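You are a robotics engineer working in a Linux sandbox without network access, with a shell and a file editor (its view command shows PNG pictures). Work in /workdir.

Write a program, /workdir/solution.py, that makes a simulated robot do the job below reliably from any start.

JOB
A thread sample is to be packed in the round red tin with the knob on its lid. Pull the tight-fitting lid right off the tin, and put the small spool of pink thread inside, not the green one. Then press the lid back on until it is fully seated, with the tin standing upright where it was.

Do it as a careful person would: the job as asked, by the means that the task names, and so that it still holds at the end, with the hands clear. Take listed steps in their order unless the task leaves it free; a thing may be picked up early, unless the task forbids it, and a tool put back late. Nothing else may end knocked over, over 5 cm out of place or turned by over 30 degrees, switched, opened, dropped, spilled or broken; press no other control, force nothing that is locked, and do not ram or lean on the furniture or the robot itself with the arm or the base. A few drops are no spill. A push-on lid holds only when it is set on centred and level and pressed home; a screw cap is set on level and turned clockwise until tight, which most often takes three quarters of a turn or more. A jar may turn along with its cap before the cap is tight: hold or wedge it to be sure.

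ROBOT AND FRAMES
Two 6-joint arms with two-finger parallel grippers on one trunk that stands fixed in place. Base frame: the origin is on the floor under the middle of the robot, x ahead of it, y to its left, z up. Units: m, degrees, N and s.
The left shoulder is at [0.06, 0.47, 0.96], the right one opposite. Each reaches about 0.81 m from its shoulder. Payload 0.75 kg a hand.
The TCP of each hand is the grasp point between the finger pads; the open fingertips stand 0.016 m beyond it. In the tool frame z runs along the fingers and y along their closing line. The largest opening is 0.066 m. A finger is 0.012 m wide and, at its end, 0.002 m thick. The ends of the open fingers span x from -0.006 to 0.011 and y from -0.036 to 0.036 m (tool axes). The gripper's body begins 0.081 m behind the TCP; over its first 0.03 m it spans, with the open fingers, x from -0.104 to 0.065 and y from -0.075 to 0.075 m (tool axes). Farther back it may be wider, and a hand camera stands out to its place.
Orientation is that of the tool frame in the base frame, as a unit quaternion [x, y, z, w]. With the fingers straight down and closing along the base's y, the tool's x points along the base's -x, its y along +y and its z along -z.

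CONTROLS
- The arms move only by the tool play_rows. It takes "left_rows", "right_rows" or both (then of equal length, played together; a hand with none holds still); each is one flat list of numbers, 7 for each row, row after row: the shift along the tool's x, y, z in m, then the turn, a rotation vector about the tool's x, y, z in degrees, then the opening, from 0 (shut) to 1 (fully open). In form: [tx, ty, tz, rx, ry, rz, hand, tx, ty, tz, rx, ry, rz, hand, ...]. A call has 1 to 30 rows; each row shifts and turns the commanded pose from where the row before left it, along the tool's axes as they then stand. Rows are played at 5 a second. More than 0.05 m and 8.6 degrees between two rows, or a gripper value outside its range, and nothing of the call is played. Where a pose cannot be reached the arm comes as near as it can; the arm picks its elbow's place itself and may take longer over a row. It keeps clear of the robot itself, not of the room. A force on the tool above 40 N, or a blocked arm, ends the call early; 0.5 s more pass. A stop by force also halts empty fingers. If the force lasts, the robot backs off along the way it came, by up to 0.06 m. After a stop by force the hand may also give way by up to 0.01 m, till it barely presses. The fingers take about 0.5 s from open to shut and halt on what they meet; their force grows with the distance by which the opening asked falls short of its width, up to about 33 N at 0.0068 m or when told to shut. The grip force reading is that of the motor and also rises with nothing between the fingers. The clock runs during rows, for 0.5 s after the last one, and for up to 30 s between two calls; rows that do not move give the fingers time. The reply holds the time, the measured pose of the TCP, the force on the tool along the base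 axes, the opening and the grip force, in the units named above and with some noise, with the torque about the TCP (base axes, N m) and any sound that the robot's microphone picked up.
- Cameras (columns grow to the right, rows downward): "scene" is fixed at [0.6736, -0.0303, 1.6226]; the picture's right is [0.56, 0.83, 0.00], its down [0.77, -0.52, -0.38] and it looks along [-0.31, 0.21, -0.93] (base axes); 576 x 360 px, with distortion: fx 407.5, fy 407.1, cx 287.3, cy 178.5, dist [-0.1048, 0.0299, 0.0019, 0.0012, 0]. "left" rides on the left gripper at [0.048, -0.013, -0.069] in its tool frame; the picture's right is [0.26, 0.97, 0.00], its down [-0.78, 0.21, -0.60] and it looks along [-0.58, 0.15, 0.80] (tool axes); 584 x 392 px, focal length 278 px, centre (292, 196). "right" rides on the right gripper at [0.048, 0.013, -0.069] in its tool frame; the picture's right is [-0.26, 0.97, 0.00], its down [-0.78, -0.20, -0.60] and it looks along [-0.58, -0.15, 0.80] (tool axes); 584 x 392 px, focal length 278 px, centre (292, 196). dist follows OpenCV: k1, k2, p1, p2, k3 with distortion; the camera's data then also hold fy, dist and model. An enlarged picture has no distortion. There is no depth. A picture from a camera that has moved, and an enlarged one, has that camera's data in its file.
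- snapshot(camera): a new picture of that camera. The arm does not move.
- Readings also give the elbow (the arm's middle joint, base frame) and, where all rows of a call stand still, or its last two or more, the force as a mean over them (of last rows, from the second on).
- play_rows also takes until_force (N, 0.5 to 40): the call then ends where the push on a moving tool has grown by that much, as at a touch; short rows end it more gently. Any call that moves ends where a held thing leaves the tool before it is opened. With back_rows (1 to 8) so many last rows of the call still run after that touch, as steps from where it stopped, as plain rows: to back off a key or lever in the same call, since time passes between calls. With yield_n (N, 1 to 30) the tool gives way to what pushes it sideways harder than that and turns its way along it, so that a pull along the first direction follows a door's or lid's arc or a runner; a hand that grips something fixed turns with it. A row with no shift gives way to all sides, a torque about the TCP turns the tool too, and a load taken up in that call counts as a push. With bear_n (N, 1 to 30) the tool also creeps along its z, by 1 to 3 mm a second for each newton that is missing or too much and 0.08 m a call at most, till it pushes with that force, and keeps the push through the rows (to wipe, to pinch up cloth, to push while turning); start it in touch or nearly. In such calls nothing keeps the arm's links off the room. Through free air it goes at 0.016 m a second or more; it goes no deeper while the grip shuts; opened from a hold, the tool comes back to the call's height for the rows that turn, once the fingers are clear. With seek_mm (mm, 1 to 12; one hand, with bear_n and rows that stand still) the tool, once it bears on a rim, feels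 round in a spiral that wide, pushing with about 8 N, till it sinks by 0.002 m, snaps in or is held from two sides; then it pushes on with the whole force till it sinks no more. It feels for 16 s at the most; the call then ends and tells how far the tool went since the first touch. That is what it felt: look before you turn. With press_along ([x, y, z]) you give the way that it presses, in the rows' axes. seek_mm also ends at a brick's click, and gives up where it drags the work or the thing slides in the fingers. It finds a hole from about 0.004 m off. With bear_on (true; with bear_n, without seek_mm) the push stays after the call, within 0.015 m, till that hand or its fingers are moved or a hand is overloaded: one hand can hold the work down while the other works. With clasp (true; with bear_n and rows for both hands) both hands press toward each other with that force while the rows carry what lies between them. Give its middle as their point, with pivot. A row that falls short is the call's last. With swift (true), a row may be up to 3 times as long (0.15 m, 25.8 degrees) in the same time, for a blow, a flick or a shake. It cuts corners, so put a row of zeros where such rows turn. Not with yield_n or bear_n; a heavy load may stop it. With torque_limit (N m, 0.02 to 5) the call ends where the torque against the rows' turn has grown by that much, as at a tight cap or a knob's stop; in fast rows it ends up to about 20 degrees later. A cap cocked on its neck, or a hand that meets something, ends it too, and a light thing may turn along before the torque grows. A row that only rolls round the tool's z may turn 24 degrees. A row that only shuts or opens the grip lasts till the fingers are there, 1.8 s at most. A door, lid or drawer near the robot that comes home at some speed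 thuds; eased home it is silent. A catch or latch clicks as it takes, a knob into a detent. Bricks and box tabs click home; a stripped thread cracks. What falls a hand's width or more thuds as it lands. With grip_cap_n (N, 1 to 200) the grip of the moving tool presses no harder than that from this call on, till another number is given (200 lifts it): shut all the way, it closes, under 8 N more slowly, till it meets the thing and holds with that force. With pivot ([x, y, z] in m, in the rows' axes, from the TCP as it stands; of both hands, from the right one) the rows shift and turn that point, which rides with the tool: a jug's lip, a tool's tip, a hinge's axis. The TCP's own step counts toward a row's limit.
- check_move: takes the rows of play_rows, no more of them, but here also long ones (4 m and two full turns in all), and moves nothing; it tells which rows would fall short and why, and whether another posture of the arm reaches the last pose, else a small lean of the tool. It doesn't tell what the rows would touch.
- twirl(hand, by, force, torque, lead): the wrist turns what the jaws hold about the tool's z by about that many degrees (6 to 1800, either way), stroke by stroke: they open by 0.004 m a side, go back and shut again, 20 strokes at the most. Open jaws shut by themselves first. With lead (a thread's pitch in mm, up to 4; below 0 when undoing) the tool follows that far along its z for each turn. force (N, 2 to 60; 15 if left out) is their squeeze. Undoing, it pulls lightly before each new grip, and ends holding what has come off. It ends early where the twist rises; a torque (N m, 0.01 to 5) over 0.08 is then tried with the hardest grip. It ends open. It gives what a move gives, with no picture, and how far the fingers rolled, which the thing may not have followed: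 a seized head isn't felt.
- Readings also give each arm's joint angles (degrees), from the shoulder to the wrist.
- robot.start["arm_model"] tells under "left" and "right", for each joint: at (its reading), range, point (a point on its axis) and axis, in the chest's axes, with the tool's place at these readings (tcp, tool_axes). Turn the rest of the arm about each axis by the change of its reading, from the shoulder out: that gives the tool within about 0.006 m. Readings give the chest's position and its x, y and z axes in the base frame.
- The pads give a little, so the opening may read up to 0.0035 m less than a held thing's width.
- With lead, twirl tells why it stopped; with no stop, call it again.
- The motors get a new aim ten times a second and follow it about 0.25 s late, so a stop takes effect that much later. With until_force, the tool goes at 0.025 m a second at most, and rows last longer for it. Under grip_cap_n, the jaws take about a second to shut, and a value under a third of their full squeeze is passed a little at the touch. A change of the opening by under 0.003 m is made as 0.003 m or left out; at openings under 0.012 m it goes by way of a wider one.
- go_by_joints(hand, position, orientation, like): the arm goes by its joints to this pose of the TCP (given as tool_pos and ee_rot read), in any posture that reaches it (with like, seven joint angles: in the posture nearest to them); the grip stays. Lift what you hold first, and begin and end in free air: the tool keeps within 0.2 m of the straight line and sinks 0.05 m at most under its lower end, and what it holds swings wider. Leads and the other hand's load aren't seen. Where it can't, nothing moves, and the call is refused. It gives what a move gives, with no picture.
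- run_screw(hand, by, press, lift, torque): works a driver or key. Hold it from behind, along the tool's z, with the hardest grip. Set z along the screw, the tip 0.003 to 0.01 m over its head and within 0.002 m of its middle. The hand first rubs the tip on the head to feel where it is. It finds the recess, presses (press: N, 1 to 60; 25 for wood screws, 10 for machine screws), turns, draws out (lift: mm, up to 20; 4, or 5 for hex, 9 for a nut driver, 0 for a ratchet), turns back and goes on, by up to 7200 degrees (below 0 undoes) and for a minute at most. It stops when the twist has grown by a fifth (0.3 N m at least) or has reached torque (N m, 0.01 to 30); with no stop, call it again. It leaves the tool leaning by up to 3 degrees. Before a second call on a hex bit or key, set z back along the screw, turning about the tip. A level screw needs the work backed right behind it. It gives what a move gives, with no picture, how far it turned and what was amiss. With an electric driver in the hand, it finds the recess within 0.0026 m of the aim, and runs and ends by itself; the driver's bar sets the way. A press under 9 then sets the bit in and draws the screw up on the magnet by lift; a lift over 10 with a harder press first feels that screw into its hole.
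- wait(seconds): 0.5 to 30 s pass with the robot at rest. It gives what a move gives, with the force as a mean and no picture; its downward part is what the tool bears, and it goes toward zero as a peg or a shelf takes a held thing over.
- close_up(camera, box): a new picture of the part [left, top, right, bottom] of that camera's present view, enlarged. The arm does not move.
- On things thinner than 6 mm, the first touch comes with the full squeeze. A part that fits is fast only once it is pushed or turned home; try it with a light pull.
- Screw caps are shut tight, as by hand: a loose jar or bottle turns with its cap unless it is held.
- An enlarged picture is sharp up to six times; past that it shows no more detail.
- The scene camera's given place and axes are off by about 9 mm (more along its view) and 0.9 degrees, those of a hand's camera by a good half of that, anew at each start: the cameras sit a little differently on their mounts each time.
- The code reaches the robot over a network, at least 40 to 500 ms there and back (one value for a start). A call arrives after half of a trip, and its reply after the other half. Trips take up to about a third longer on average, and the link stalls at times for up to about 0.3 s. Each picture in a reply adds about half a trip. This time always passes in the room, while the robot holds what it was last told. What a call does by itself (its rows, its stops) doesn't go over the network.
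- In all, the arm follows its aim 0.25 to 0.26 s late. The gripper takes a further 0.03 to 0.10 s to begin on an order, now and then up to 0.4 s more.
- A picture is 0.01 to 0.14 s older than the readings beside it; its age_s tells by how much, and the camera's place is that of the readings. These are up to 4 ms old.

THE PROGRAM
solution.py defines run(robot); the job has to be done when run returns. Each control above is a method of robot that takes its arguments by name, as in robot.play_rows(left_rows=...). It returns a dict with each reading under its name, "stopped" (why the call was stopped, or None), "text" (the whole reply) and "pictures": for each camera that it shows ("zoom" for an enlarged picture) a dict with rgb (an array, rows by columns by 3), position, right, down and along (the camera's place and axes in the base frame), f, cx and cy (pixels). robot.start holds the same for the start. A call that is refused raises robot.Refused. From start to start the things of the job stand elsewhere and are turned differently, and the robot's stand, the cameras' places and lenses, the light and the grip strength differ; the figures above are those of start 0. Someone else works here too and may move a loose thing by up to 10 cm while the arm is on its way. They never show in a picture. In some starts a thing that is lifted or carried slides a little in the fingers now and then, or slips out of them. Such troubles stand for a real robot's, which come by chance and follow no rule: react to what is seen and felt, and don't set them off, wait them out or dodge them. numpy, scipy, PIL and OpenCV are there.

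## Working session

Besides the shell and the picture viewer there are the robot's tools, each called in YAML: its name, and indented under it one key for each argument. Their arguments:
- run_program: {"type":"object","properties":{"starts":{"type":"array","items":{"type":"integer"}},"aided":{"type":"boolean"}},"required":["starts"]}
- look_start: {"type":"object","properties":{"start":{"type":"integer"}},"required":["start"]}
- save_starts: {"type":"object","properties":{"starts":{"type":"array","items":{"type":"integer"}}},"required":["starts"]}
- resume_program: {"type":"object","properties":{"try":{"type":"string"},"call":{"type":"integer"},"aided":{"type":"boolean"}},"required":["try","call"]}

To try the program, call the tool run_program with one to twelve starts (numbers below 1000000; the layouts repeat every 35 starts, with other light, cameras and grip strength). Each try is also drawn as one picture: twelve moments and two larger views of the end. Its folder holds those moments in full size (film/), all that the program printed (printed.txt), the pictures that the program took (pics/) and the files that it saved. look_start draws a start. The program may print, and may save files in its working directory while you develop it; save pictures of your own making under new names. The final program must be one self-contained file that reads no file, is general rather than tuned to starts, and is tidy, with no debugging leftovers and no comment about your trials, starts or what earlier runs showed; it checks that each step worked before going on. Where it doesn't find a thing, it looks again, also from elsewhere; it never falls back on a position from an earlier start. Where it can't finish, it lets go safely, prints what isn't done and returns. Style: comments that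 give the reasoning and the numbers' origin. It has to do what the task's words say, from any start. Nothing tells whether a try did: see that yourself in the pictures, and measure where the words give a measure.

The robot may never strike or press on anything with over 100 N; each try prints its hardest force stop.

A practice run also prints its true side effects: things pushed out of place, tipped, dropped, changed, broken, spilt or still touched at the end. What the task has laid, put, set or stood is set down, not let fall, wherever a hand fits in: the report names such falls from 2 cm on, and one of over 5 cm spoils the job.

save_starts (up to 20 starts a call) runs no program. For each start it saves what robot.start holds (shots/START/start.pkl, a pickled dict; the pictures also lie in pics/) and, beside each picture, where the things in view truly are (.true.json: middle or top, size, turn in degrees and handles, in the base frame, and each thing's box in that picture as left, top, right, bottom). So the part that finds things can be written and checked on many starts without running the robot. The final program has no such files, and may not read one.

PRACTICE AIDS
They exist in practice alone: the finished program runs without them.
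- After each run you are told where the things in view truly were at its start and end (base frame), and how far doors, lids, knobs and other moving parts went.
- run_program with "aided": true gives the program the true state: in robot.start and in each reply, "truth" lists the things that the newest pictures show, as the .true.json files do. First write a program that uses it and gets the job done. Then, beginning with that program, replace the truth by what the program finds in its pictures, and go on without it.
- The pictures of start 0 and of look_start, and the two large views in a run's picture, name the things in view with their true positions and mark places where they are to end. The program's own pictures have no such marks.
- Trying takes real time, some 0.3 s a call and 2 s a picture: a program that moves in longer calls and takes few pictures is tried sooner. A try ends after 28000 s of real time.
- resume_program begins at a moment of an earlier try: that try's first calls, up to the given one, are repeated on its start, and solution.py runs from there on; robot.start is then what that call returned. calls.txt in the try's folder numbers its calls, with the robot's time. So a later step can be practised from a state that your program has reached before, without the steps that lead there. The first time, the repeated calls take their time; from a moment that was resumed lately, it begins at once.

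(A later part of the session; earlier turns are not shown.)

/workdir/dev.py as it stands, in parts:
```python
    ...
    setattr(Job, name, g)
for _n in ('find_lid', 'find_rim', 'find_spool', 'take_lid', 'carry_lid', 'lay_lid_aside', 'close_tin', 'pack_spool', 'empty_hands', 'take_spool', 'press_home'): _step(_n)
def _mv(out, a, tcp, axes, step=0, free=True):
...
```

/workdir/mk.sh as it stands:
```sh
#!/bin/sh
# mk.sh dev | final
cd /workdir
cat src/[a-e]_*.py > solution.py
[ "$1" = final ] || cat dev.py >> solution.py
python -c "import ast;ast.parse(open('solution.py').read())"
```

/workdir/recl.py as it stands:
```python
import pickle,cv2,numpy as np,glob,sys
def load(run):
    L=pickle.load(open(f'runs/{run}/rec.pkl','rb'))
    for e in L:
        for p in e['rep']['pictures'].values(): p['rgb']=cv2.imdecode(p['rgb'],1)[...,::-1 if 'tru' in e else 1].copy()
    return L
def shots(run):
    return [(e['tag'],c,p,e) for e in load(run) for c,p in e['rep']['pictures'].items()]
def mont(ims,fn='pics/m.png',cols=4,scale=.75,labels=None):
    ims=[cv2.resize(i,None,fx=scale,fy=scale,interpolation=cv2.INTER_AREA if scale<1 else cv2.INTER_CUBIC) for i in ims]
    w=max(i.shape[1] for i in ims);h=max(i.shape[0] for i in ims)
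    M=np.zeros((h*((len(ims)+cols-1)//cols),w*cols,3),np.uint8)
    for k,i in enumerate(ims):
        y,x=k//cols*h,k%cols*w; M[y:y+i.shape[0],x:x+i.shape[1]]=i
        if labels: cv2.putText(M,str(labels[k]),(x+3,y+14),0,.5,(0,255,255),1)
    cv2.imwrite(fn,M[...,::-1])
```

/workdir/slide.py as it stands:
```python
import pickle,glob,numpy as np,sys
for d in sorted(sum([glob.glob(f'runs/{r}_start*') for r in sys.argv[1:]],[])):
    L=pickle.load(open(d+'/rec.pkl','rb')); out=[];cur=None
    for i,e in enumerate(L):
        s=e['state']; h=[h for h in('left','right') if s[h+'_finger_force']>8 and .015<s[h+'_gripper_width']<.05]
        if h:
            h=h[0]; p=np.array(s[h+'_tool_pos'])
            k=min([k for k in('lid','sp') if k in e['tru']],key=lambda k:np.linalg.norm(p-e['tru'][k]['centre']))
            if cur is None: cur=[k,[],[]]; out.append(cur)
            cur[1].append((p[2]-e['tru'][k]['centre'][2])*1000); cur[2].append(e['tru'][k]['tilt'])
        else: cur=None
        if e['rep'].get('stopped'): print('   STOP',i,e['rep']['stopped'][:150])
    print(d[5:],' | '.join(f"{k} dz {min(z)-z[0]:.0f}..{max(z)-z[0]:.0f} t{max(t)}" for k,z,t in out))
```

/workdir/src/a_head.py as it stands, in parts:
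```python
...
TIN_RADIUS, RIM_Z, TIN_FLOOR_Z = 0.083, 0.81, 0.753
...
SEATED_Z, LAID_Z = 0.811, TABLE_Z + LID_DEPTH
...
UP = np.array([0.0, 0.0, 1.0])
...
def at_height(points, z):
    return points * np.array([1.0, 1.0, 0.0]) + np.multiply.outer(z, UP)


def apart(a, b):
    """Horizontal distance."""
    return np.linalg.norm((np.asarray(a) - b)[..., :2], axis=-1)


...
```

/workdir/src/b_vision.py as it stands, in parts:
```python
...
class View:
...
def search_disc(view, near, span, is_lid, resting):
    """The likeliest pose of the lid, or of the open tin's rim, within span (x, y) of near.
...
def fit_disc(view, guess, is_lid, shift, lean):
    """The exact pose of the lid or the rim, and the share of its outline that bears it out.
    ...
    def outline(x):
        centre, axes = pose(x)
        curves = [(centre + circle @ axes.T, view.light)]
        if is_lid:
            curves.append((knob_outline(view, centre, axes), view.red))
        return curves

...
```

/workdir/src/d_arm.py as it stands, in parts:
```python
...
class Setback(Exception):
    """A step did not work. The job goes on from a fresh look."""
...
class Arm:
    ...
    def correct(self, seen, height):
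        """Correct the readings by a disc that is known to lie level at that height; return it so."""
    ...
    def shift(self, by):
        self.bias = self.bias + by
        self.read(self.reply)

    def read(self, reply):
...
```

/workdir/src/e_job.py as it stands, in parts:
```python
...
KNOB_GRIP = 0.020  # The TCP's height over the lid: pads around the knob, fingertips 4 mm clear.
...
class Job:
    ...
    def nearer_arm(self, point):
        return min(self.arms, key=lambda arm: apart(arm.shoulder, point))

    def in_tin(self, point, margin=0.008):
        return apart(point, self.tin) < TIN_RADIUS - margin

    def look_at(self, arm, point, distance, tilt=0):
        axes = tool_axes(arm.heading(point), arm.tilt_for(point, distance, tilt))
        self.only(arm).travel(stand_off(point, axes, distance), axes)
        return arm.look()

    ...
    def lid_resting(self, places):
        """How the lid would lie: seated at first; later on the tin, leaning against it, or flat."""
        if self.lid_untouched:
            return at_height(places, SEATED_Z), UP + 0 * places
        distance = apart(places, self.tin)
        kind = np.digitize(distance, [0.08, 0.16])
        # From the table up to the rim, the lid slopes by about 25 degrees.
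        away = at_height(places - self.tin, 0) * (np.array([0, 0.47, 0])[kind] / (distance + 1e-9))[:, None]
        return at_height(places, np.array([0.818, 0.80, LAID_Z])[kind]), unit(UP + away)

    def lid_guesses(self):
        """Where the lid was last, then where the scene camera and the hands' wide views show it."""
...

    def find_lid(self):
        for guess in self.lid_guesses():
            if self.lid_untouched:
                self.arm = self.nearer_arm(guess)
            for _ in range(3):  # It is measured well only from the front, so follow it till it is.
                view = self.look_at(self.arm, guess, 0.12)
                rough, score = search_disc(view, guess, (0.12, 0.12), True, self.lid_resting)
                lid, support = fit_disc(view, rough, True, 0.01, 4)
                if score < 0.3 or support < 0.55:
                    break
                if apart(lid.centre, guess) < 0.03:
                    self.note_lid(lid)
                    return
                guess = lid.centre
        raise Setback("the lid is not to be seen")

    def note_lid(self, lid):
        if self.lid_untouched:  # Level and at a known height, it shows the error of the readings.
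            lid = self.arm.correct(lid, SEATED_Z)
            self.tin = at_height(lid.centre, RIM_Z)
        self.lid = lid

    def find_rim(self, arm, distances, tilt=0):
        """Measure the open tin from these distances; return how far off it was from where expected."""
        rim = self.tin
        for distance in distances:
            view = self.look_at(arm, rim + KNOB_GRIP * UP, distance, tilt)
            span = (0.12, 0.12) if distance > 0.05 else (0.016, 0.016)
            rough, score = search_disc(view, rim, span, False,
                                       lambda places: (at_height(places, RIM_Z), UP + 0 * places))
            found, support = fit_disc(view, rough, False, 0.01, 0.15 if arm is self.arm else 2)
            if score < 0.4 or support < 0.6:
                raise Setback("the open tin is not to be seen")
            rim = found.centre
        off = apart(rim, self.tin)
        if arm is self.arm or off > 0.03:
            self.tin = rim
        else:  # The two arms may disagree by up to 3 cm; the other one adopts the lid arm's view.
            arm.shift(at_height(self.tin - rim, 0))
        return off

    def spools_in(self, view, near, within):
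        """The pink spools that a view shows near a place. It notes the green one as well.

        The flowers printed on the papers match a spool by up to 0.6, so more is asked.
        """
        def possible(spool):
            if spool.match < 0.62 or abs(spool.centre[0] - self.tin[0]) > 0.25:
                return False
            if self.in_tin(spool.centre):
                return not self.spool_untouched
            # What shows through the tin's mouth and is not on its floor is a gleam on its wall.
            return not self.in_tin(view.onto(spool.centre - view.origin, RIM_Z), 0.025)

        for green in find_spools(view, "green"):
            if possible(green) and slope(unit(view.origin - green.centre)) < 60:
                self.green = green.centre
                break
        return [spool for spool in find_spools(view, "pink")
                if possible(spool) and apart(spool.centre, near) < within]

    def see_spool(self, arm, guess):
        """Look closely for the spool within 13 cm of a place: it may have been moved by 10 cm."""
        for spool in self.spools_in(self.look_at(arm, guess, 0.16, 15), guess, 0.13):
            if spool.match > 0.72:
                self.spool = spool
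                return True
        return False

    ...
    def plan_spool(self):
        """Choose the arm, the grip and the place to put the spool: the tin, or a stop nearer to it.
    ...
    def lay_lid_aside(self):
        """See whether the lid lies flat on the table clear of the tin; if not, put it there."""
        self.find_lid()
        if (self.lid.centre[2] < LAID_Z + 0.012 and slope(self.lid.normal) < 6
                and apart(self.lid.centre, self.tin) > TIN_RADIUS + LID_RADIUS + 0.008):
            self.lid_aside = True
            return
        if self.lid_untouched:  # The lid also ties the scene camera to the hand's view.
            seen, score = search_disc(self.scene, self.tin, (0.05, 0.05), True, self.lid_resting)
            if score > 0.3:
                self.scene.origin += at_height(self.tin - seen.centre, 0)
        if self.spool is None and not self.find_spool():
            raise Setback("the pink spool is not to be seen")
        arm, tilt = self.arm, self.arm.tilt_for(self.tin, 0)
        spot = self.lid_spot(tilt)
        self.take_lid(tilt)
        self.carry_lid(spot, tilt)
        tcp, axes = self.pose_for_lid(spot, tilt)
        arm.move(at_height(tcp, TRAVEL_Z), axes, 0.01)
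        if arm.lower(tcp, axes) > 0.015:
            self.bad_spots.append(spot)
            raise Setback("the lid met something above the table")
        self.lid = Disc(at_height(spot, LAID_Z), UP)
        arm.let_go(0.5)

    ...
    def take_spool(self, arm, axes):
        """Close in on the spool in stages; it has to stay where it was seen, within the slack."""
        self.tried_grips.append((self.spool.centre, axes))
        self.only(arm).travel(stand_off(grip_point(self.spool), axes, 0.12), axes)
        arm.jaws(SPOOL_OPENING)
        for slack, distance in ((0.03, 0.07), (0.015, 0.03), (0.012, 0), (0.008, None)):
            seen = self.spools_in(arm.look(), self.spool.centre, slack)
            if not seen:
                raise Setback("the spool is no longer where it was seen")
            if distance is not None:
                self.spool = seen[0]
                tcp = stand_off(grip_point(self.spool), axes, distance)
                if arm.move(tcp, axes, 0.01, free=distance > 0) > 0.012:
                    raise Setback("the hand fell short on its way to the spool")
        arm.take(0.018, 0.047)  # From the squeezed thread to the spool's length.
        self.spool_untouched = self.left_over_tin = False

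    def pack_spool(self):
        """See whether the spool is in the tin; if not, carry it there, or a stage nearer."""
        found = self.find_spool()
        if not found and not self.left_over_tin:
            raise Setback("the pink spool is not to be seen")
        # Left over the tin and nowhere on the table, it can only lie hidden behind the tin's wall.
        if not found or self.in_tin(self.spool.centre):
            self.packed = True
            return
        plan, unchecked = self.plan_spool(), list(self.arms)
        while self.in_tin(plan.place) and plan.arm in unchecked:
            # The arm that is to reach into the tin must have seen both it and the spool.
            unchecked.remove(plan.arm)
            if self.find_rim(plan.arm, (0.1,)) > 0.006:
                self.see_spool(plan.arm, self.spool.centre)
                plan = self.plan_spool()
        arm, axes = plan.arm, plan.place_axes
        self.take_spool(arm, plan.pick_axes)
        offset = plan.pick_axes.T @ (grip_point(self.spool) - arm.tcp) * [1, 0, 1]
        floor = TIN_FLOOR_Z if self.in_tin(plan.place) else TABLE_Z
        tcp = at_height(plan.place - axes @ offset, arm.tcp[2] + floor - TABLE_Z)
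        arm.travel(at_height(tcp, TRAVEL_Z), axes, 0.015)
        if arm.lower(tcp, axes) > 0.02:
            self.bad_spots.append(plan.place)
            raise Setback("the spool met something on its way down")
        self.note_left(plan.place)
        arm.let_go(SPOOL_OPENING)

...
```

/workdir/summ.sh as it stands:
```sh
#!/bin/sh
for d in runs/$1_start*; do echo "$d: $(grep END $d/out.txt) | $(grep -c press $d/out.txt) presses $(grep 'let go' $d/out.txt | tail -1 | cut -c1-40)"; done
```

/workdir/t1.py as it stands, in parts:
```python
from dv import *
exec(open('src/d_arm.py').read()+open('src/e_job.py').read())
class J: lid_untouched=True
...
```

```bash
cd /workdir && ./summ.sh 017; python slide.py 017; cut -c1-200 runs/017_start15/out.txt | sed -n '1,200p' | grep -vE 'green|anchor' | awk '/pack_spool/{f=1} f' | head -120
```

```text
runs/017_start15: END t 354.5 tin [407.  68. 780.] lid-tin [ 0.  0. -0.] tilt 0 | 3 presses   let go True tin [407.  68. 780.] lid-t
runs/017_start24: END t 205.6 tin [459. 261. 780.] lid-tin [ 0.  0. -0.] tilt 0 | 3 presses   let go True tin [459. 261. 780.] lid-t
runs/017_start25: END t 248.8 tin [454. 138. 780.] lid-tin [ 0.  0. -0.] tilt 0 | 3 presses   let go True tin [454. 138. 780.] lid-t
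runs/017_start8: END t 200.0 tin [456. -56. 780.] lid-tin [ 0.  0. -0.] tilt 0 | 3 presses   let go True tin [456. -56. 780.] lid-t
017_start15 lid dz -2..0 t1 | sp dz -3..0 t2 | lid dz -0..2 t7
017_start24 lid dz -1..0 t1 | sp dz -2..1 t1 | lid dz 0..1 t7
017_start25 lid dz -1..0 t1 | sp dz -1..0 t1 | lid dz 0..2 t7
017_start8 lid dz -1..2 t2 | sp dz -1..0 t1 | lid dz -1..0 t7
== pack_spool t=91.6 call=41
== find_spool t=91.6 call=41
  mv l [347.4 363.  962.5] e [-0.8  0.4  2.5] r 0.5 F [11.4, -5.8, -2.1] w 0.0657 
  mv r [ 291.4 -233.8  919.3] e [ 0.4 -0.4  0.2] r 0.1 F [-8.2, -9.8, -0.7] w 0.066 
  [44] pink [ 339.4 -184.1  770.7] U 0.87 vs [ -1.6 -21.1  -0.3];
  plan right tilt 30 swing -90 place [416.7  85.9 786.5] rel [  6.5  10.1 -23.5]
== find_rim t=102.2 call=45
  mv r [386.1  42.6 917.4] e [-2.3  0.8 -4.3] r 0.7 F [-5.7, -10.1, 0.5] w 0.066 
  [46] search [406.2  39.8 810. ] t 0 score 0.66
  [46] fit rim [413.   55.7 799.9] n [-2.2  5.9] sup 0.84 vs true [  9.  -14.3 -10.1]
  mv r [ 293.2 -230.4  921.5] e [0.3 1.3 2.9] r 0.7 F [8.8, 10.1, -2.2] w 0.066 
  [48] pink [ 333.1 -165.9  770.6] U 0.87 vs [-7.9 -2.9 -0.4];
  plan right tilt 30 swing -75 place [416.7  85.9 786.5] rel [  6.5  10.1 -23.5]
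== take_spool t=113.3 call=49
  mv r [ 269.  -132.8  880.6] e [-0.5  0.8  0.5] r 0.4 F [-2.4, -13.0, -0.6] w 0.066 
  [51] pink [ 368.9 -151.8  772.2] U 0.89 vs [27.9 11.2  1.2];
PRINT Setback: the spool is no longer where it was seen
== empty_hands t=121.7 call=52
  let go False tin [404.  70. 780.] lid-tin [-12. 215. -46.] tilt 0 0
== pack_spool t=130.4 call=57
== find_spool t=130.4 call=57
  mv r [ 289.3 -215.4  918.8] e [ 0.7 -0.   0.3] r 0.3 F [-1.8, 0.4, -9.8] w 0.066 
  [58] pink [ 335.5 -165.   771.3] U 0.88 vs [-5.5 -2.   0.3];
  plan right tilt 30 swing 75 place [416.7  85.9 786.5] rel [  6.5  10.1 -23.5]
== find_rim t=136.2 call=59
  mv r [388.7  42.2 919.4] e [ 0.3  0.4 -2.3] r 0.3 F [-13.1, -20.5, -3.3] w 0.066 
  [60] search [400.2  53.8 810. ] t 0 score 0.62
  [60] fit rim [403.9  49.9 809.5] n [ 1.8 -5.2] sup 0.60 vs true [ -0.1 -20.1  -0.5]
  mv r [ 291.9 -213.   919.8] e [1.  1.3 0.6] r 0.5 F [10.2, 10.3, -2.8] w 0.066 
  [62] pink [ 338.2 -140.1  770.3] U 0.88 vs [-2.8 22.9 -0.7];
  plan left tilt 30 swing 0 place [426.2  57.8 786.5] rel [ 15.9 -17.9 -23.5]
== find_rim t=147.4 call=63
  mv r [ 285.  -304.3  961.5] e [-0.3 -0.1  1.5] r 0.6 F [10.3, 6.2, 0.5] w 0.066 
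  mv l [405.8  80.9 931. ] e [-0.1  0.3  1. ] r 0.2 F [-15.9, 18.9, -4.4] w 0.0657 
  [66] search [414.2  77.8 810. ] t 0 score 0.79
  [66] fit rim [411.1  76.8 809. ] n [-0.1 -0.1] sup 0.93 vs true [ 7.1  6.8 -1. ]
== take_spool t=159.6 call=67
  mv l [308.4 -75.1 878.4] e [-0.2  0.1 -1.3] r 0.2 F [-0.7, 2.9, 4.0] w 0.0657 
  [69] pink [ 348.4 -157.2  768.1] U 0.92 vs [ 7.4  5.8 -2.9];
  mv l [ 336.  -126.   841.5] e [ 0.9  2.  -0.8] r 0.4 F [-11.6, 26.6, 0.5] w 0.0528 
  [71] pink [ 346.7 -157.   767.3] U 0.93 vs [ 5.7  6.  -3.7];
  mv l [ 342.8 -146.1  807. ] e [ 0.8  0.4 -0.3] r 0.4 F [-13.1, 30.4, 2.5] w 0.0528 
  [73] pink [ 346.5 -156.7  766.4] U 0.94 vs [ 5.5  6.3 -4.6];
PRINT Setback: the left arm cannot reach its goal
== empty_hands t=173.7 call=74
  mv l [ 341.2 -144.4  849.3] e [ -1.1   2.1 -15.7] r 1.3 F [7.0, -13.4, -6.4] w 0.0528 
  mv l [ 341.9 -145.1  855.3] e [-0.4  1.4 -9.7] r 1.0 F [4.4, -11.6, -3.4] w 0.0528 
  let go False tin [404.  70. 780.] lid-tin [-12. 215. -46.] tilt 0 0
== pack_spool t=188.4 call=81
== find_spool t=188.4 call=81
  mv l [ 341.6 -143.9  859.6] e [-0.2  1.2 -5.4] r 0.4 F [1.8, -6.2, -5.7] w 0.0657 
  mv l [319.9  54.2 956.7] e [-0.2 -0.2 -3.3] r 0.2 F [8.5, -14.9, -1.5] w 0.0657 
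  mv r [ 301.3 -206.5  915.6] e [-0.3 -0.8  1.4] r 0.3 F [-8.1, -9.3, -1.2] w 0.066 
  [85] pink [ 338.6 -139.6  770.5] U 0.88 vs [-2.4 23.4 -0.5];
  plan left tilt 35 swing 15 place [427.1  58.9 786.5] rel [ 16.  -17.9 -22.5]
== find_rim t=202.0 call=86
  mv r [ 291.7 -299.5  960.8] e [-0.2  0.1  0.8] r 0.4 F [9.2, 6.1, 0.5] w 0.066 
  mv l [405.9  81.2 931.8] e [-0.9 -0.4  2.8] r 0.2 F [-17.0, 18.2, -4.0] w 0.0657 
  [89] search [413.1  78.8 810. ] t 0 score 0.77
  [89] fit rim [411.1  76.6 808.8] n [-0.1 -0.1] sup 0.95 vs true [ 7.1  6.6 -1.2]
== take_spool t=214.3 call=90
  mv l [288.7 -80.  876. ] e [ 0.7 -1.6  2.6] r 0.5 F [1.8, -3.0, 6.0] w 0.0657 
  [92] pink [ 356.4 -157.8  768.5] U 0.92 vs [15.4  5.2 -2.5];
  mv l [ 332.9 -127.9  838.7] e [ 0.4  1.  -1. ] r 0.3 F [-10.7, 23.7, 0.8] w 0.0528 
  [94] pink [ 350.8 -157.3  767.4] U 0.93 vs [ 9.8  5.7 -3.6]; [617.9 -31.5 771.3] U 0.72 vs [276.9 131.5   0.3];
  mv l [ 341.8 -146.3  806.2] e [-0.1  0.3 -0.1] r 0.5 F [-10.3, 27.8, 3.4] w 0.0528 
  [96] pink [ 349.4 -156.5  767.1] U 0.95 vs [ 8.4  6.5 -3.9];
  mv l [ 352.1 -158.7  780.2] e [ 0.6  0.3 -1.2] r 0.5 F [-12.0, 29.8, 5.0] w 0.0528 
  [98] pink [ 349.4 -157.   766.3] U 0.95 vs [ 8.4  6.  -4.7];
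  took w 0.0218 [ 353.1 -159.7  780.9]
  mv l [ 354.4 -158.4  850.5] e [  1.3   1.3 -14.5] r 1.2 F [3.4, -8.6, -7.7] w 0.0218 tin [404.  70. 780.] lid-tin [-12. 215. -46.] tilt 0
  mv l [ 353.8 -160.1  864.8] e [ 0.7 -0.4 -0.2] r 0.2 F [11.7, -30.0, -3.1] w 0.0218 tin [404.  70. 780.] lid-tin [-12. 215. -46.] tilt 0
  mv l [430.2  54.9 873.4] e [-0.1 -0.4  8.4] r 1.0 F [11.4, -15.0, -4.4] w 0.0218 tin [404.  70. 780.] lid-tin [-12. 215. -46.] tilt 0
  mv l [430.5  57.4 851.2] e [ 0.2  2.1 -2.2] r 0.4 F [-0.9, 0.7, 4.2] w 0.0218 tin [404.  70. 780.] lid-tin [-12. 215. -46.] tilt 0
  mv l [430.   55.6 832.5] e [-0.3  0.3 -0.9] r 0.2 F [3.0, -3.5, 5.2] w 0.0218 tin [404.  70. 780.] lid-tin [-12. 215. -46.] tilt 0
  mv l [429.3  54.6 813.3] e [-1.  -0.7 -0.1] r 0.7 F [1.5, -2.9, 5.3] w 0.0218 tin [404.  70. 780.] lid-tin [-12. 215. -46.] tilt 0
  mv l [429.6  55.4 793.2] e [-0.7  0.1 -0.2] r 0.3 F [0.1, -2.0, 5.2] w 0.0218 tin [404.  70. 780.] lid-tin [-12. 215. -46.] tilt 0
  mv l [429.8  56.8 787.4] e [-0.5  1.5 -1. ] r 0.3 F [-9.0, 8.4, 5.4] w 0.0218 tin [404.  70. 780.] lid-tin [-12. 215. -46.] tilt 0
  mv l [429.6  56.7 782.6] e [-0.7  1.4 -0.8] r 0.5 F [-7.7, 9.1, 5.9] w 0.0218 tin [404.  70. 780.] lid-tin [-12. 215. -46.] tilt 0
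  mv l [431.5  54.5 781.9] e [ 1.2 -0.8  3.5] r 0.6 F [-5.8, 7.2, 6.8] w 0.0218 tin [404.  70. 780.] lid-tin [-12. 215. -46.] tilt 0
  mv l [433.   52.5 781.8] e [ 2.7 -2.8  8.4] r 1.1 F [-5.3, 7.1, 10.2] w 0.0218 tin [404.  70. 780.] lid-tin [-12. 215. -46.] tilt 0
  lowered -2.1
  mv l [433.   52.7 868.3] e [-0.2  0.2  3.3] r 0.3 F [0.5, -1.3, -8.4] w 0.0528 
  let go False tin [404.  70. 780.] lid-tin [-12. 215. -46.] tilt 0 0
== pack_spool t=271.1 call=115
== find_spool t=271.1 call=115
  mv l [382.6 107.4 923. ] e [-0.2 -1.1  3.7] r 0.5 F [-0.5, 2.0, -8.5] w 0.066 
  [116] pink [434.5  57.1 770. ] U 0.87 vs [ 8.5  4.1 -5. ];
== close_tin t=274.3 call=117
== find_rim t=274.3 call=117
  mv l [407.5  81.3 927.5] e [ 0.7 -0.2 -1.3] r 0.2 F [-17.3, 18.9, -3.8] w 0.066 
  [118] search [413.1  78.6 810. ] t 0 score 0.87
  [118] fit rim [411.1  76.5 808.8] n [-0.1 -0.1] sup 0.97 vs true [ 7.1  6.5 -1.2]
  mv l [414.4  73.  869.5] e [ 0.7 -0.5  0.7] r 0.1 F [-0.4, 0.9, 4.8] w 0.066 
  [120] search [407.1  76.5 810. ] t 0 score 0.86
  [120] fit rim [409.5  76.4 809.1] n [-0.  -0.1] sup 0.96 vs true [ 5.5  6.4 -0.9]
== find_lid t=281.4 call=121
  mv l [386.  296.  886.4] e [ 1.  -0.   3.1] r 0.8 F [14.1, -7.9, -1.7] w 0.066 
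  [122] search [396.5 291.9 765. ] t 0 score 0.89
  [122] fit lid [396.6 289.9 763.3] n [0.6 0.3] sup 0.97 vs true [ 4.6  4.9 -1.7]
== take_lid t=286.4 call=123
  mv l [400.6 289.7 866.9] e [0.2 0.8 1.9] r 0.3 F [-11.5, 5.2, 2.3] w 0.066 
  mv l [401.  289.6 855. ] e [0.6 0.7 1.7] r 0.4 F [3.1, -1.9, 5.8] w 0.066 
  [125] fit lid [395.6 289.1 763.1] n [0.5 0.3] sup 0.97 vs true [ 3.6  4.1 -1.9]
  mv l [399.2 285.5 814. ] e [-0.4 -1.9  0.9] r 0.4 F [2.9, -0.9, 6.0] w 0.066 
  [127] fit lid [395.  289.  763.4] n [0.4 0.3] sup 0.96 vs true [ 3.   4.  -1.6]
  mv l [398.7 286.6 791.8] e [-0.1 -0.7  0.4] r 0.5 F [2.6, -2.1, 6.3] w 0.066 
  [129] fit lid [394.7 288.8 763.7] n [0.3 0.3] sup 0.96 vs true [ 2.7  3.8 -1.3]
  mv l [398.3 287.9 783.8] e [-0.   0.9  0. ] r 0.4 F [4.0, -1.4, 6.3] w 0.066 
  took w 0.0188 [397.4 287.3 783.4]
  mv l [397.1 288.3 802.6] e [-0.4  0.9 -0.8] r 0.4 F [-0.2, 1.3, -10.3] w 0.0188 tin [404.  70. 780.] lid-tin [-13. 216. -27.] tilt 0
  mv l [396.7 288.9 889.1] e [-0.4  0.6 -0.9] r 0.2 F [-0.1, -0.5, -10.2] w 0.0188 tin [404.  70. 780.] lid-tin [-13. 216.  60.] tilt 0
== carry_lid t=308.7 call=134
  mv l [411.1  74.3 886.3] e [-0.4  0.2 -3.7] r 0.6 F [-16.6, 19.4, -2.9] w 0.0188 tin [404.  70. 780.] lid-tin [ 0.  0. 56.] tilt 1
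  [135] fit lid [409.6  77.5 867.1] n [ 0.3 -0.4] sup 0.93 vs true [5.6 7.5 0.1]
  mv l [402.1  85.5 860.8] e [ 0.6  1.6 -5.7] r 1.0 F [16.4, -17.6, -3.8] w 0.0188 tin [404.  70. 780.] lid-tin [-7. 10. 31.] tilt 6
  mv l [401.2  83.5 841.2] e [-0.3 -0.4 -1.3] r 0.4 F [2.3, -2.1, 4.9] w 0.0188 tin [404.  70. 780.] lid-tin [-8.  8. 12.] tilt 7
  mv l [409.7  73.7 838.2] e [-1.   0.2 -2.3] r 0.8 F [-15.3, 15.5, -0.9] w 0.0188 tin [405.  68. 780.] lid-tin [0. 1. 9.] tilt 6
  mv l [415.6  68.4 832.1] e [ 0.1  0.3 -0.2] r 0.3 F [-17.9, 20.2, 1.8] w 0.0188 tin [409.  66. 780.] lid-tin [ 0. -1.  1.] tilt 1
  mv l [416.1  67.9 830.8] e [ 0.6 -0.2  3.5] r 0.1 F [-1.7, 0.1, 10.2] w 0.0188 tin [410.  65. 780.] lid-tin [ 0. -1. -0.] tilt 0
```

View /workdir/runs/017_start15/film.png

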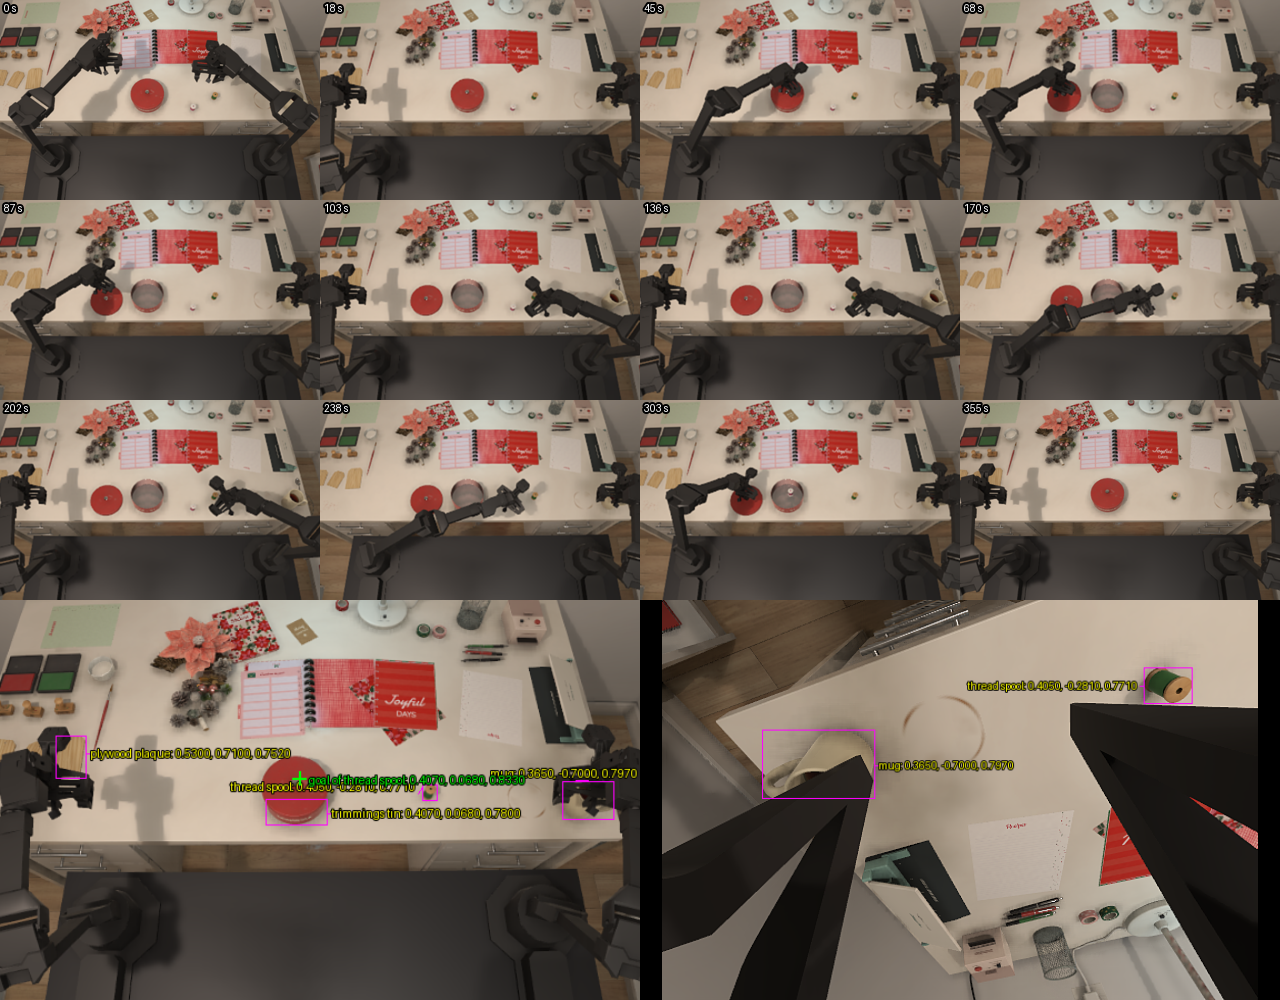

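```bash
cd /workdir && cat dv.py && cat > t5.py <<'E'
from recl import *
L=load('017_start15')
mont([list(L[i]['rep']['pictures'].values())[0]['rgb'] for i in (46,60,66,51)],cols=2,scale=1,labels=[46,60,66,51])
E
python t5.py; grep -h 'fit rim' runs/01[3-7]*/out.txt | awk '{print}' | grep -vE 'n \[ ?-?0\.[0-9]? +-?0\.[0-9]? ?\]'
```

```text
# offline helpers
import pickle,json,time
exec(open('src/a_head.py').read()+open('src/b_vision.py').read()+open('src/c_spool.py').read())
from recl import *
np.set_printoptions(precision=1,suppress=True,linewidth=190)
def pose(st,h): return np.array(st[h+'_tool_pos']),Rotation.from_quat(st[h+'_ee_rot']).as_matrix(),st[h+'_gripper_width']
def handview(pic,st,h,off,white=None):
    p,R,w=pose(st,h); v=View(pic,white); v.origin=v.origin+R@off
    for f in finger_outlines(w): v.hide(p+f@R.T)
    return v
def start(s): return pickle.load(open(f'shots/{s}/start.pkl','rb'))
def truth(s):
    A={}
    for c in('scene','left','right'):
        for t in json.load(open(f'shots/{s}/pics/000_{c}.true.json'))['things']: A[(t['name'],tuple(t['centre']))]=t
    tin=[np.array(k[1]) for k in A if k[0] in('trimmings tin','lid')][0]
    sp=[np.array(k[1]) for k in A if k[0]=='thread spool' and abs(k[1][1]-tin[1]+.35)+abs(k[1][0]-tin[0])>.005]
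    return tin,sp[0] if sp else None
  [43] fit rim [453.2  37.7 805.4] n [2.7 0.1] sup 0.88 vs true [ 0.2 -4.3 -4.6]
  [45] fit rim [412.8  57.1 800. ] n [-2.   5.9] sup 0.85 vs true [  8.8 -13.9 -10. ]
  [62] fit rim [404.5  45.8 812.2] n [ 3.4 -5.9] sup 0.63 vs true [  0.5 -25.2   2.2]
  [75] fit rim [407.3  47.  812.7] n [ 6.5 -3. ] sup 0.64 vs true [  3.3 -24.    2.7]
  [88] fit rim [404.6  45.3 812.6] n [ 6.3 -3.4] sup 0.63 vs true [  0.6 -25.7   2.6]
  [101] fit rim [404.5  45.5 812.4] n [ 6.5 -3.6] sup 0.62 vs true [  0.5 -25.5   2.4]
  [114] fit rim [404.8  45.9 812.8] n [ 6.6 -3.3] sup 0.64 vs true [  0.8 -25.1   2.8]
  [127] fit rim [404.3  45.7 812.6] n [ 6.3 -3.5] sup 0.64 vs true [  0.3 -25.3   2.6]
  [140] fit rim [404.6  46.2 812.4] n [ 6.4 -3.3] sup 0.64 vs true [  0.6 -24.8   2.4]
  [153] fit rim [405.   45.8 813. ] n [ 6.6 -2.9] sup 0.63 vs true [  1.  -25.2   3. ]
  [166] fit rim [403.5  45.2 812.4] n [ 6.1 -3.6] sup 0.62 vs true [ -0.5 -25.8   2.4]
  [179] fit rim [404.7  45.5 812.7] n [ 6.3 -3.6] sup 0.61 vs true [  0.7 -25.5   2.7]
  [192] fit rim [404.7  45.8 812.8] n [ 6.3 -3.4] sup 0.63 vs true [  0.7 -25.2   2.8]
  [45] fit rim [458.3  54.2 803.1] n [-0.1  2.9] sup 0.96 vs true [ 3.3 -6.8 -6.9]
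  [59] fit rim [456.2  60.  802.7] n [-0.4  2.8] sup 0.95 vs true [ 1.2 -1.  -7.3]
  [45] fit rim [453.3  44.2 804.9] n [1.6 0.8] sup 0.83 vs true [-0.7 -3.8 -5.1]
  [46] fit rim [413.   55.7 799.9] n [-2.2  5.9] sup 0.84 vs true [  9.  -14.3 -10.1]
  [60] fit rim [403.9  49.9 809.5] n [ 1.8 -5.2] sup 0.60 vs true [ -0.1 -20.1  -0.5]
```

View /workdir/pics/m.png

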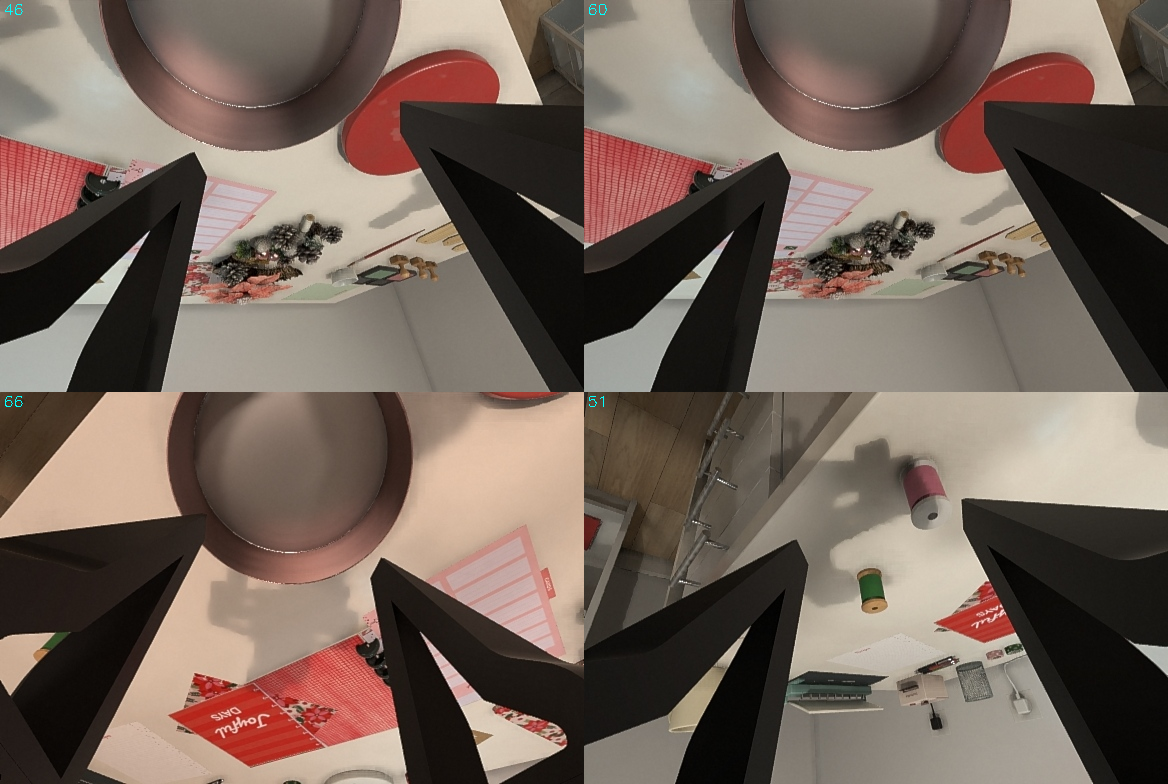

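```bash
cd /workdir && cp -r src src_v2 && python - <<'E'
p='src/e_job.py'; s=open(p).read()
a=s.index("    def find_lid(self):"); b=s.index("    def note_lid(self, lid):")
s=s[:a]+'''    def see_lid(self, arm, guess):
        """The lid as a close look shows it, or None. The hand follows it till it is right in front."""
        for _ in range(3):
            view = self.look_at(arm, guess, 0.12)
            rough, score = search_disc(view, guess, (0.12, 0.12), True, self.lid_resting)
            lid, support = fit_disc(view, rough, True, 0.01, 4)
            if score < 0.3 or support < 0.55:  # The red papers bear out less than half an outline.
                break
            if apart(lid.centre, guess) < 0.03:
                return lid
            guess = lid.centre
        return None

    def find_lid(self):
        for guess in self.lid_guesses():
            if self.lid_untouched:
                self.arm = self.nearer_arm(guess)
            lid = self.see_lid(self.arm, guess)
            if lid is not None:
                self.note_lid(lid)
                return
        raise Setback("the lid is not to be seen")

'''+s[b:]
a=s.index("    def find_rim(self"); b=s.index("    def spools_in(self")
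s=s[:a]+'''    def align(self):
        """By the seated lid, make the scene camera and the other arm agree with the lid's arm."""
        lid, score = search_disc(self.scene, self.tin, (0.05, 0.05), True, self.lid_resting)
        if score > 0.3:
            self.scene.origin += at_height(self.tin - lid.centre, 0)
        for arm in self.arms:
            if arm is not self.arm and apart(arm.shoulder, self.tin) < 0.72:  # It can reach the tin.
                lid = self.see_lid(arm, self.tin)
                if lid is not None and apart(lid.centre, self.tin) < 0.05:
                    arm.shift(at_height(self.tin - arm.correct(lid, SEATED_Z).centre, 0))

    def find_rim(self, arm, distances, tilt=0):
        """Measure the open tin from these distances. It stands level, which steadies the fit."""
        for distance in distances:
            view = self.look_at(arm, self.tin + KNOB_GRIP * UP, distance, tilt)
            span = (0.12, 0.12) if distance > 0.05 else (0.016, 0.016)
            rough, score = search_disc(view, self.tin, span, False,
                                       lambda places: (at_height(places, RIM_Z), UP + 0 * places))
            rim, support = fit_disc(view, rough, False, 0.01, 0.15 if arm is self.arm else 0.5)
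            if score < 0.4 or support < 0.6:
                raise Setback("the open tin is not to be seen")
            self.tin = rim.centre

'''+s[b:]
s=s.replace('''        if self.lid_untouched:  # The lid also ties the scene camera to the hand's view.
            seen, score = search_disc(self.scene, self.tin, (0.05, 0.05), True, self.lid_resting)
            if score > 0.3:
                self.scene.origin += at_height(self.tin - seen.centre, 0)
''','''        if self.lid_untouched:
            self.align()
''')
s=s.replace('''        while self.in_tin(plan.place) and plan.arm in unchecked:
            # The arm that is to reach into the tin must have seen both it and the spool.
            unchecked.remove(plan.arm)
            if self.find_rim(plan.arm, (0.1,)) > 0.006:
                self.see_spool(plan.arm, self.spool.centre)
                plan = self.plan_spool()
''','''        while plan.arm in unchecked:  # The arms see a little differently: plan by the one that goes.
            unchecked.remove(plan.arm)
            if self.in_tin(plan.place):
                self.find_rim(plan.arm, (0.1,))
            self.see_spool(plan.arm, self.spool.centre)
            plan = self.plan_spool()
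''')
s=s.replace("((0.03, 0.07), (0.015, 0.03)","((0.04, 0.07), (0.02, 0.03)")
open(p,'w').write(s)
E
sed -i "s/'find_lid', 'find_rim'/'find_lid', 'align', 'find_rim'/" dev.py && ./mk.sh
```

```text
(no output)
```

run_program:
  starts: [15,26,27,29,30,31]
  aided: true

```text
start 15: the program ran to its end; ended at 274 s after 118 calls; force stops 0; side effects: none; picture: runs/018_start15/film.png
truly, at the start (base frame, m): trimmings tin middle [0.405, 0.069, 0.78], turned -90.0 degrees; thread spool middle [0.341, -0.163, 0.771], turned 107.0 degrees; lid middle [0.405, 0.069, 0.813], turned -90.0 degrees; thread spool middle [0.405, -0.281, 0.771], turned -90.0 degrees; birch stick middle [0.626, 0.332, 0.757], turned -152.0 degrees; frosted cone pick middle [0.645, 0.362, 0.773], turned -90.0 degrees; frosted pine cone middle [0.673, 0.316, 0.77], turned -90.0 degrees; birch stick middle [0.663, 0.352, 0.756], turned -152.0 degrees; frosted pine cone middle [0.637, 0.407, 0.765], turned -90.0 degrees; card list page middle [0.698, 0.136, 0.758], its own corners [[0.576, 0.226, 0.754], [0.584, 0.046, 0.762], [0.819, 0.057, 0.763], [0.811, 0.236, 0.754]], 100% lying open; cards divider middle [0.699, 0.137, 0.757], its own corners [[0.577, 0.224, 0.753], [0.587, 0.044, 0.762], [0.821, 0.057, 0.762], [0.811, 0.237, 0.753]], 100% lying open; card list page middle [0.7, 0.135, 0.758], its own corners [[0.577, 0.223, 0.753], [0.588, 0.044, 0.762], [0.823, 0.059, 0.762], [0.811, 0.238, 0.753]], 100% lying open; wool pompom middle [0.712, 0.298, 0.764], turned -89.0 degrees; pine sprig middle [0.712, 0.334, 0.768], turned -89.0 degrees; pine sprig middle [0.737, 0.279, 0.768], turned -90.0 degrees; frosted pine cone middle [0.697, 0.403, 0.774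], turned -90.0 degrees
truly, at the end (base frame, m): trimmings tin middle [0.405, 0.067, 0.78], turned -90.0 degrees; mug middle [0.365, -0.7, 0.797], turned -110.0 degrees; thread spool middle [0.405, -0.281, 0.771], turned -90.0 degrees; plywood plaque middle [0.53, 0.71, 0.752], turned -87.0 degrees
truly, parts that move: planner front cover turns from -2 (shut) to 190 (open) degrees: 184.8 at the start, 184.8 to 184.8 on the way, 184.8 at the end; planner back cover turns from 0 (shut) to 190 (open) degrees: 184.8 at the start, 184.8 to 184.8 on the way, 184.8 at the end
Done: the pink spool is in the closed tin.

start 26: the program ran to its end; ended at 236 s after 114 calls; force stops 0; side effects: none; picture: runs/018_start26/film.png
truly, at the start (base frame, m): trimmings tin middle [0.405, 0.007, 0.78], turned -90.0 degrees; thread spool middle [0.365, -0.284, 0.771], turned -15.0 degrees; lid middle [0.405, 0.007, 0.813], turned -90.0 degrees; thread spool middle [0.405, -0.343, 0.771], turned -90.0 degrees; card list page middle [0.698, 0.086, 0.758], its own corners [[0.576, 0.176, 0.754], [0.584, -0.004, 0.762], [0.819, 0.007, 0.763], [0.811, 0.187, 0.754]], 100% lying open; cards divider middle [0.699, 0.087, 0.757], its own corners [[0.577, 0.174, 0.753], [0.587, -0.006, 0.762], [0.821, 0.007, 0.762], [0.811, 0.187, 0.753]], 100% lying open; card list page middle [0.7, 0.085, 0.758], its own corners [[0.577, 0.173, 0.753], [0.588, -0.006, 0.762], [0.823, 0.009, 0.762], [0.811, 0.188, 0.753]], 100% lying open; birch stick middle [0.626, 0.282, 0.757], turned -152.0 degrees; floral sheet middle [0.698, -0.266, 0.751], its own corners [[0.554, -0.258, 0.75], [0.651, -0.41, 0.75], [0.849, -0.283, 0.75], [0.752, -0.131, 0.755]], 100%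 lying open
truly, at the end (base frame, m): trimmings tin middle [0.406, 0.006, 0.78], turned -90.0 degrees; thread spool middle [0.405, -0.343, 0.771], turned -90.0 degrees; mug middle [0.365, -0.75, 0.797], turned -110.0 degrees; plywood plaque middle [0.53, 0.66, 0.752], turned -87.0 degrees; plywood gift tag middle [0.526, 0.765, 0.752], turned -109.0 degrees
truly, parts that move: planner front cover turns from -2 (shut) to 190 (open) degrees: 184.8 at the start, 184.8 to 184.8 on the way, 184.8 at the end; planner back cover turns from 0 (shut) to 190 (open) degrees: 184.8 at the start, 184.8 to 184.8 on the way, 184.8 at the end; top right pedestal drawer slides from 0 (shut) to 393 (open) mm: 0 at the start, 0 to 0 on the way, 0 at the end
Done: the pink spool is in the closed tin.

start 27: the program ran to its end; ended at 207 s after 107 calls; force stops 0; side effects: none; picture: runs/018_start27/film.png
truly, at the start (base frame, m): trimmings tin middle [0.505, 0.197, 0.78], turned -90.0 degrees; thread spool middle [0.442, 0.047, 0.771], turned -168.0 degrees; lid middle [0.505, 0.197, 0.813], turned -90.0 degrees; thread spool middle [0.505, -0.153, 0.771], turned -90.0 degrees
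truly, at the end (base frame, m): trimmings tin middle [0.508, 0.197, 0.78], turned -90.0 degrees; mug middle [0.465, -0.7, 0.797], turned -110.0 degrees
truly, parts that move: planner front cover turns from -2 (shut) to 190 (open) degrees: 184.8 at the start, 184.8 to 184.8 on the way, 184.8 at the end; planner back cover turns from 0 (shut) to 190 (open) degrees: 184.8 at the start, 184.8 to 184.8 on the way, 184.8 at the end
Done: the pink spool is in the closed tin.

start 29: the program ran to its end; ended at 194 s after 109 calls; force stops 0; side effects: none; picture: runs/018_start29/film.png
truly, at the start (base frame, m): trimmings tin middle [0.505, 0.148, 0.78], turned -90.0 degrees; thread spool middle [0.496, 0.027, 0.771], turned 150.0 degrees; lid middle [0.505, 0.148, 0.813], turned -90.0 degrees; thread spool middle [0.505, -0.202, 0.771], turned -90.0 degrees; birch stick middle [0.726, 0.282, 0.757], turned -152.0 degrees; frosted cone pick middle [0.745, 0.312, 0.773], turned -90.0 degrees; frosted pine cone middle [0.737, 0.357, 0.765], turned -90.0 degrees
truly, at the end (base frame, m): trimmings tin middle [0.506, 0.149, 0.78], turned -90.0 degrees; mug middle [0.465, -0.75, 0.797], turned -110.0 degrees
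truly, parts that move: planner front cover turns from -2 (shut) to 190 (open) degrees: 184.8 at the start, 184.8 to 184.8 on the way, 184.8 at the end; planner back cover turns from 0 (shut) to 190 (open) degrees: 184.8 at the start, 184.8 to 184.8 on the way, 184.8 at the end
Done: the pink spool is in the closed tin.

start 30: the program ran to its end; ended at 184 s after 104 calls; force stops 0; side effects: none; picture: runs/018_start30/film.png
truly, at the start (base frame, m): trimmings tin middle [0.505, 0.245, 0.78], turned -90.0 degrees; thread spool middle [0.454, 0.06, 0.771], turned 119.0 degrees; thread spool middle [0.505, -0.105, 0.771], turned -90.0 degrees; lid middle [0.505, 0.245, 0.813], turned -90.0 degrees
truly, at the end (base frame, m): trimmings tin middle [0.506, 0.245, 0.78], turned -90.0 degrees; mug middle [0.465, -0.7, 0.797], turned -110.0 degrees; lid middle [0.506, 0.245, 0.813], turned -91.0 degrees
truly, parts that move: planner front cover turns from -2 (shut) to 190 (open) degrees: 184.8 at the start, 184.8 to 184.8 on the way, 184.8 at the end; planner back cover turns from 0 (shut) to 190 (open) degrees: 184.8 at the start, 184.8 to 184.8 on the way, 184.8 at the end
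Done: the pink spool is in the closed tin.

start 31: the program ran to its end; ended at 190 s after 103 calls; force stops 0; side effects: none; picture: runs/018_start31/film.png
truly, at the start (base frame, m): trimmings tin middle [0.455, 0.238, 0.78], turned -90.0 degrees; thread spool middle [0.523, 0.114, 0.771], turned -6.0 degrees; thread spool middle [0.455, -0.112, 0.771], turned -90.0 degrees; lid middle [0.455, 0.238, 0.813], turned -90.0 degrees
truly, at the end (base frame, m): trimmings tin middle [0.459, 0.24, 0.78], turned -90.0 degrees; mug middle [0.415, -0.75, 0.797], turned -110.0 degrees; lid middle [0.459, 0.24, 0.813], turned -91.0 degrees; plywood plaque middle [0.58, 0.66, 0.752], turned -87.0 degrees
truly, parts that move: planner front cover turns from -2 (shut) to 190 (open) degrees: 184.8 at the start, 184.8 to 184.8 on the way, 184.8 at the end; top left pedestal drawer slides from 0 (shut) to 393 (open) mm: 0 at the start, 0 to 0 on the way, 0 at the end
Done: the pink spool is in the closed tin.
```

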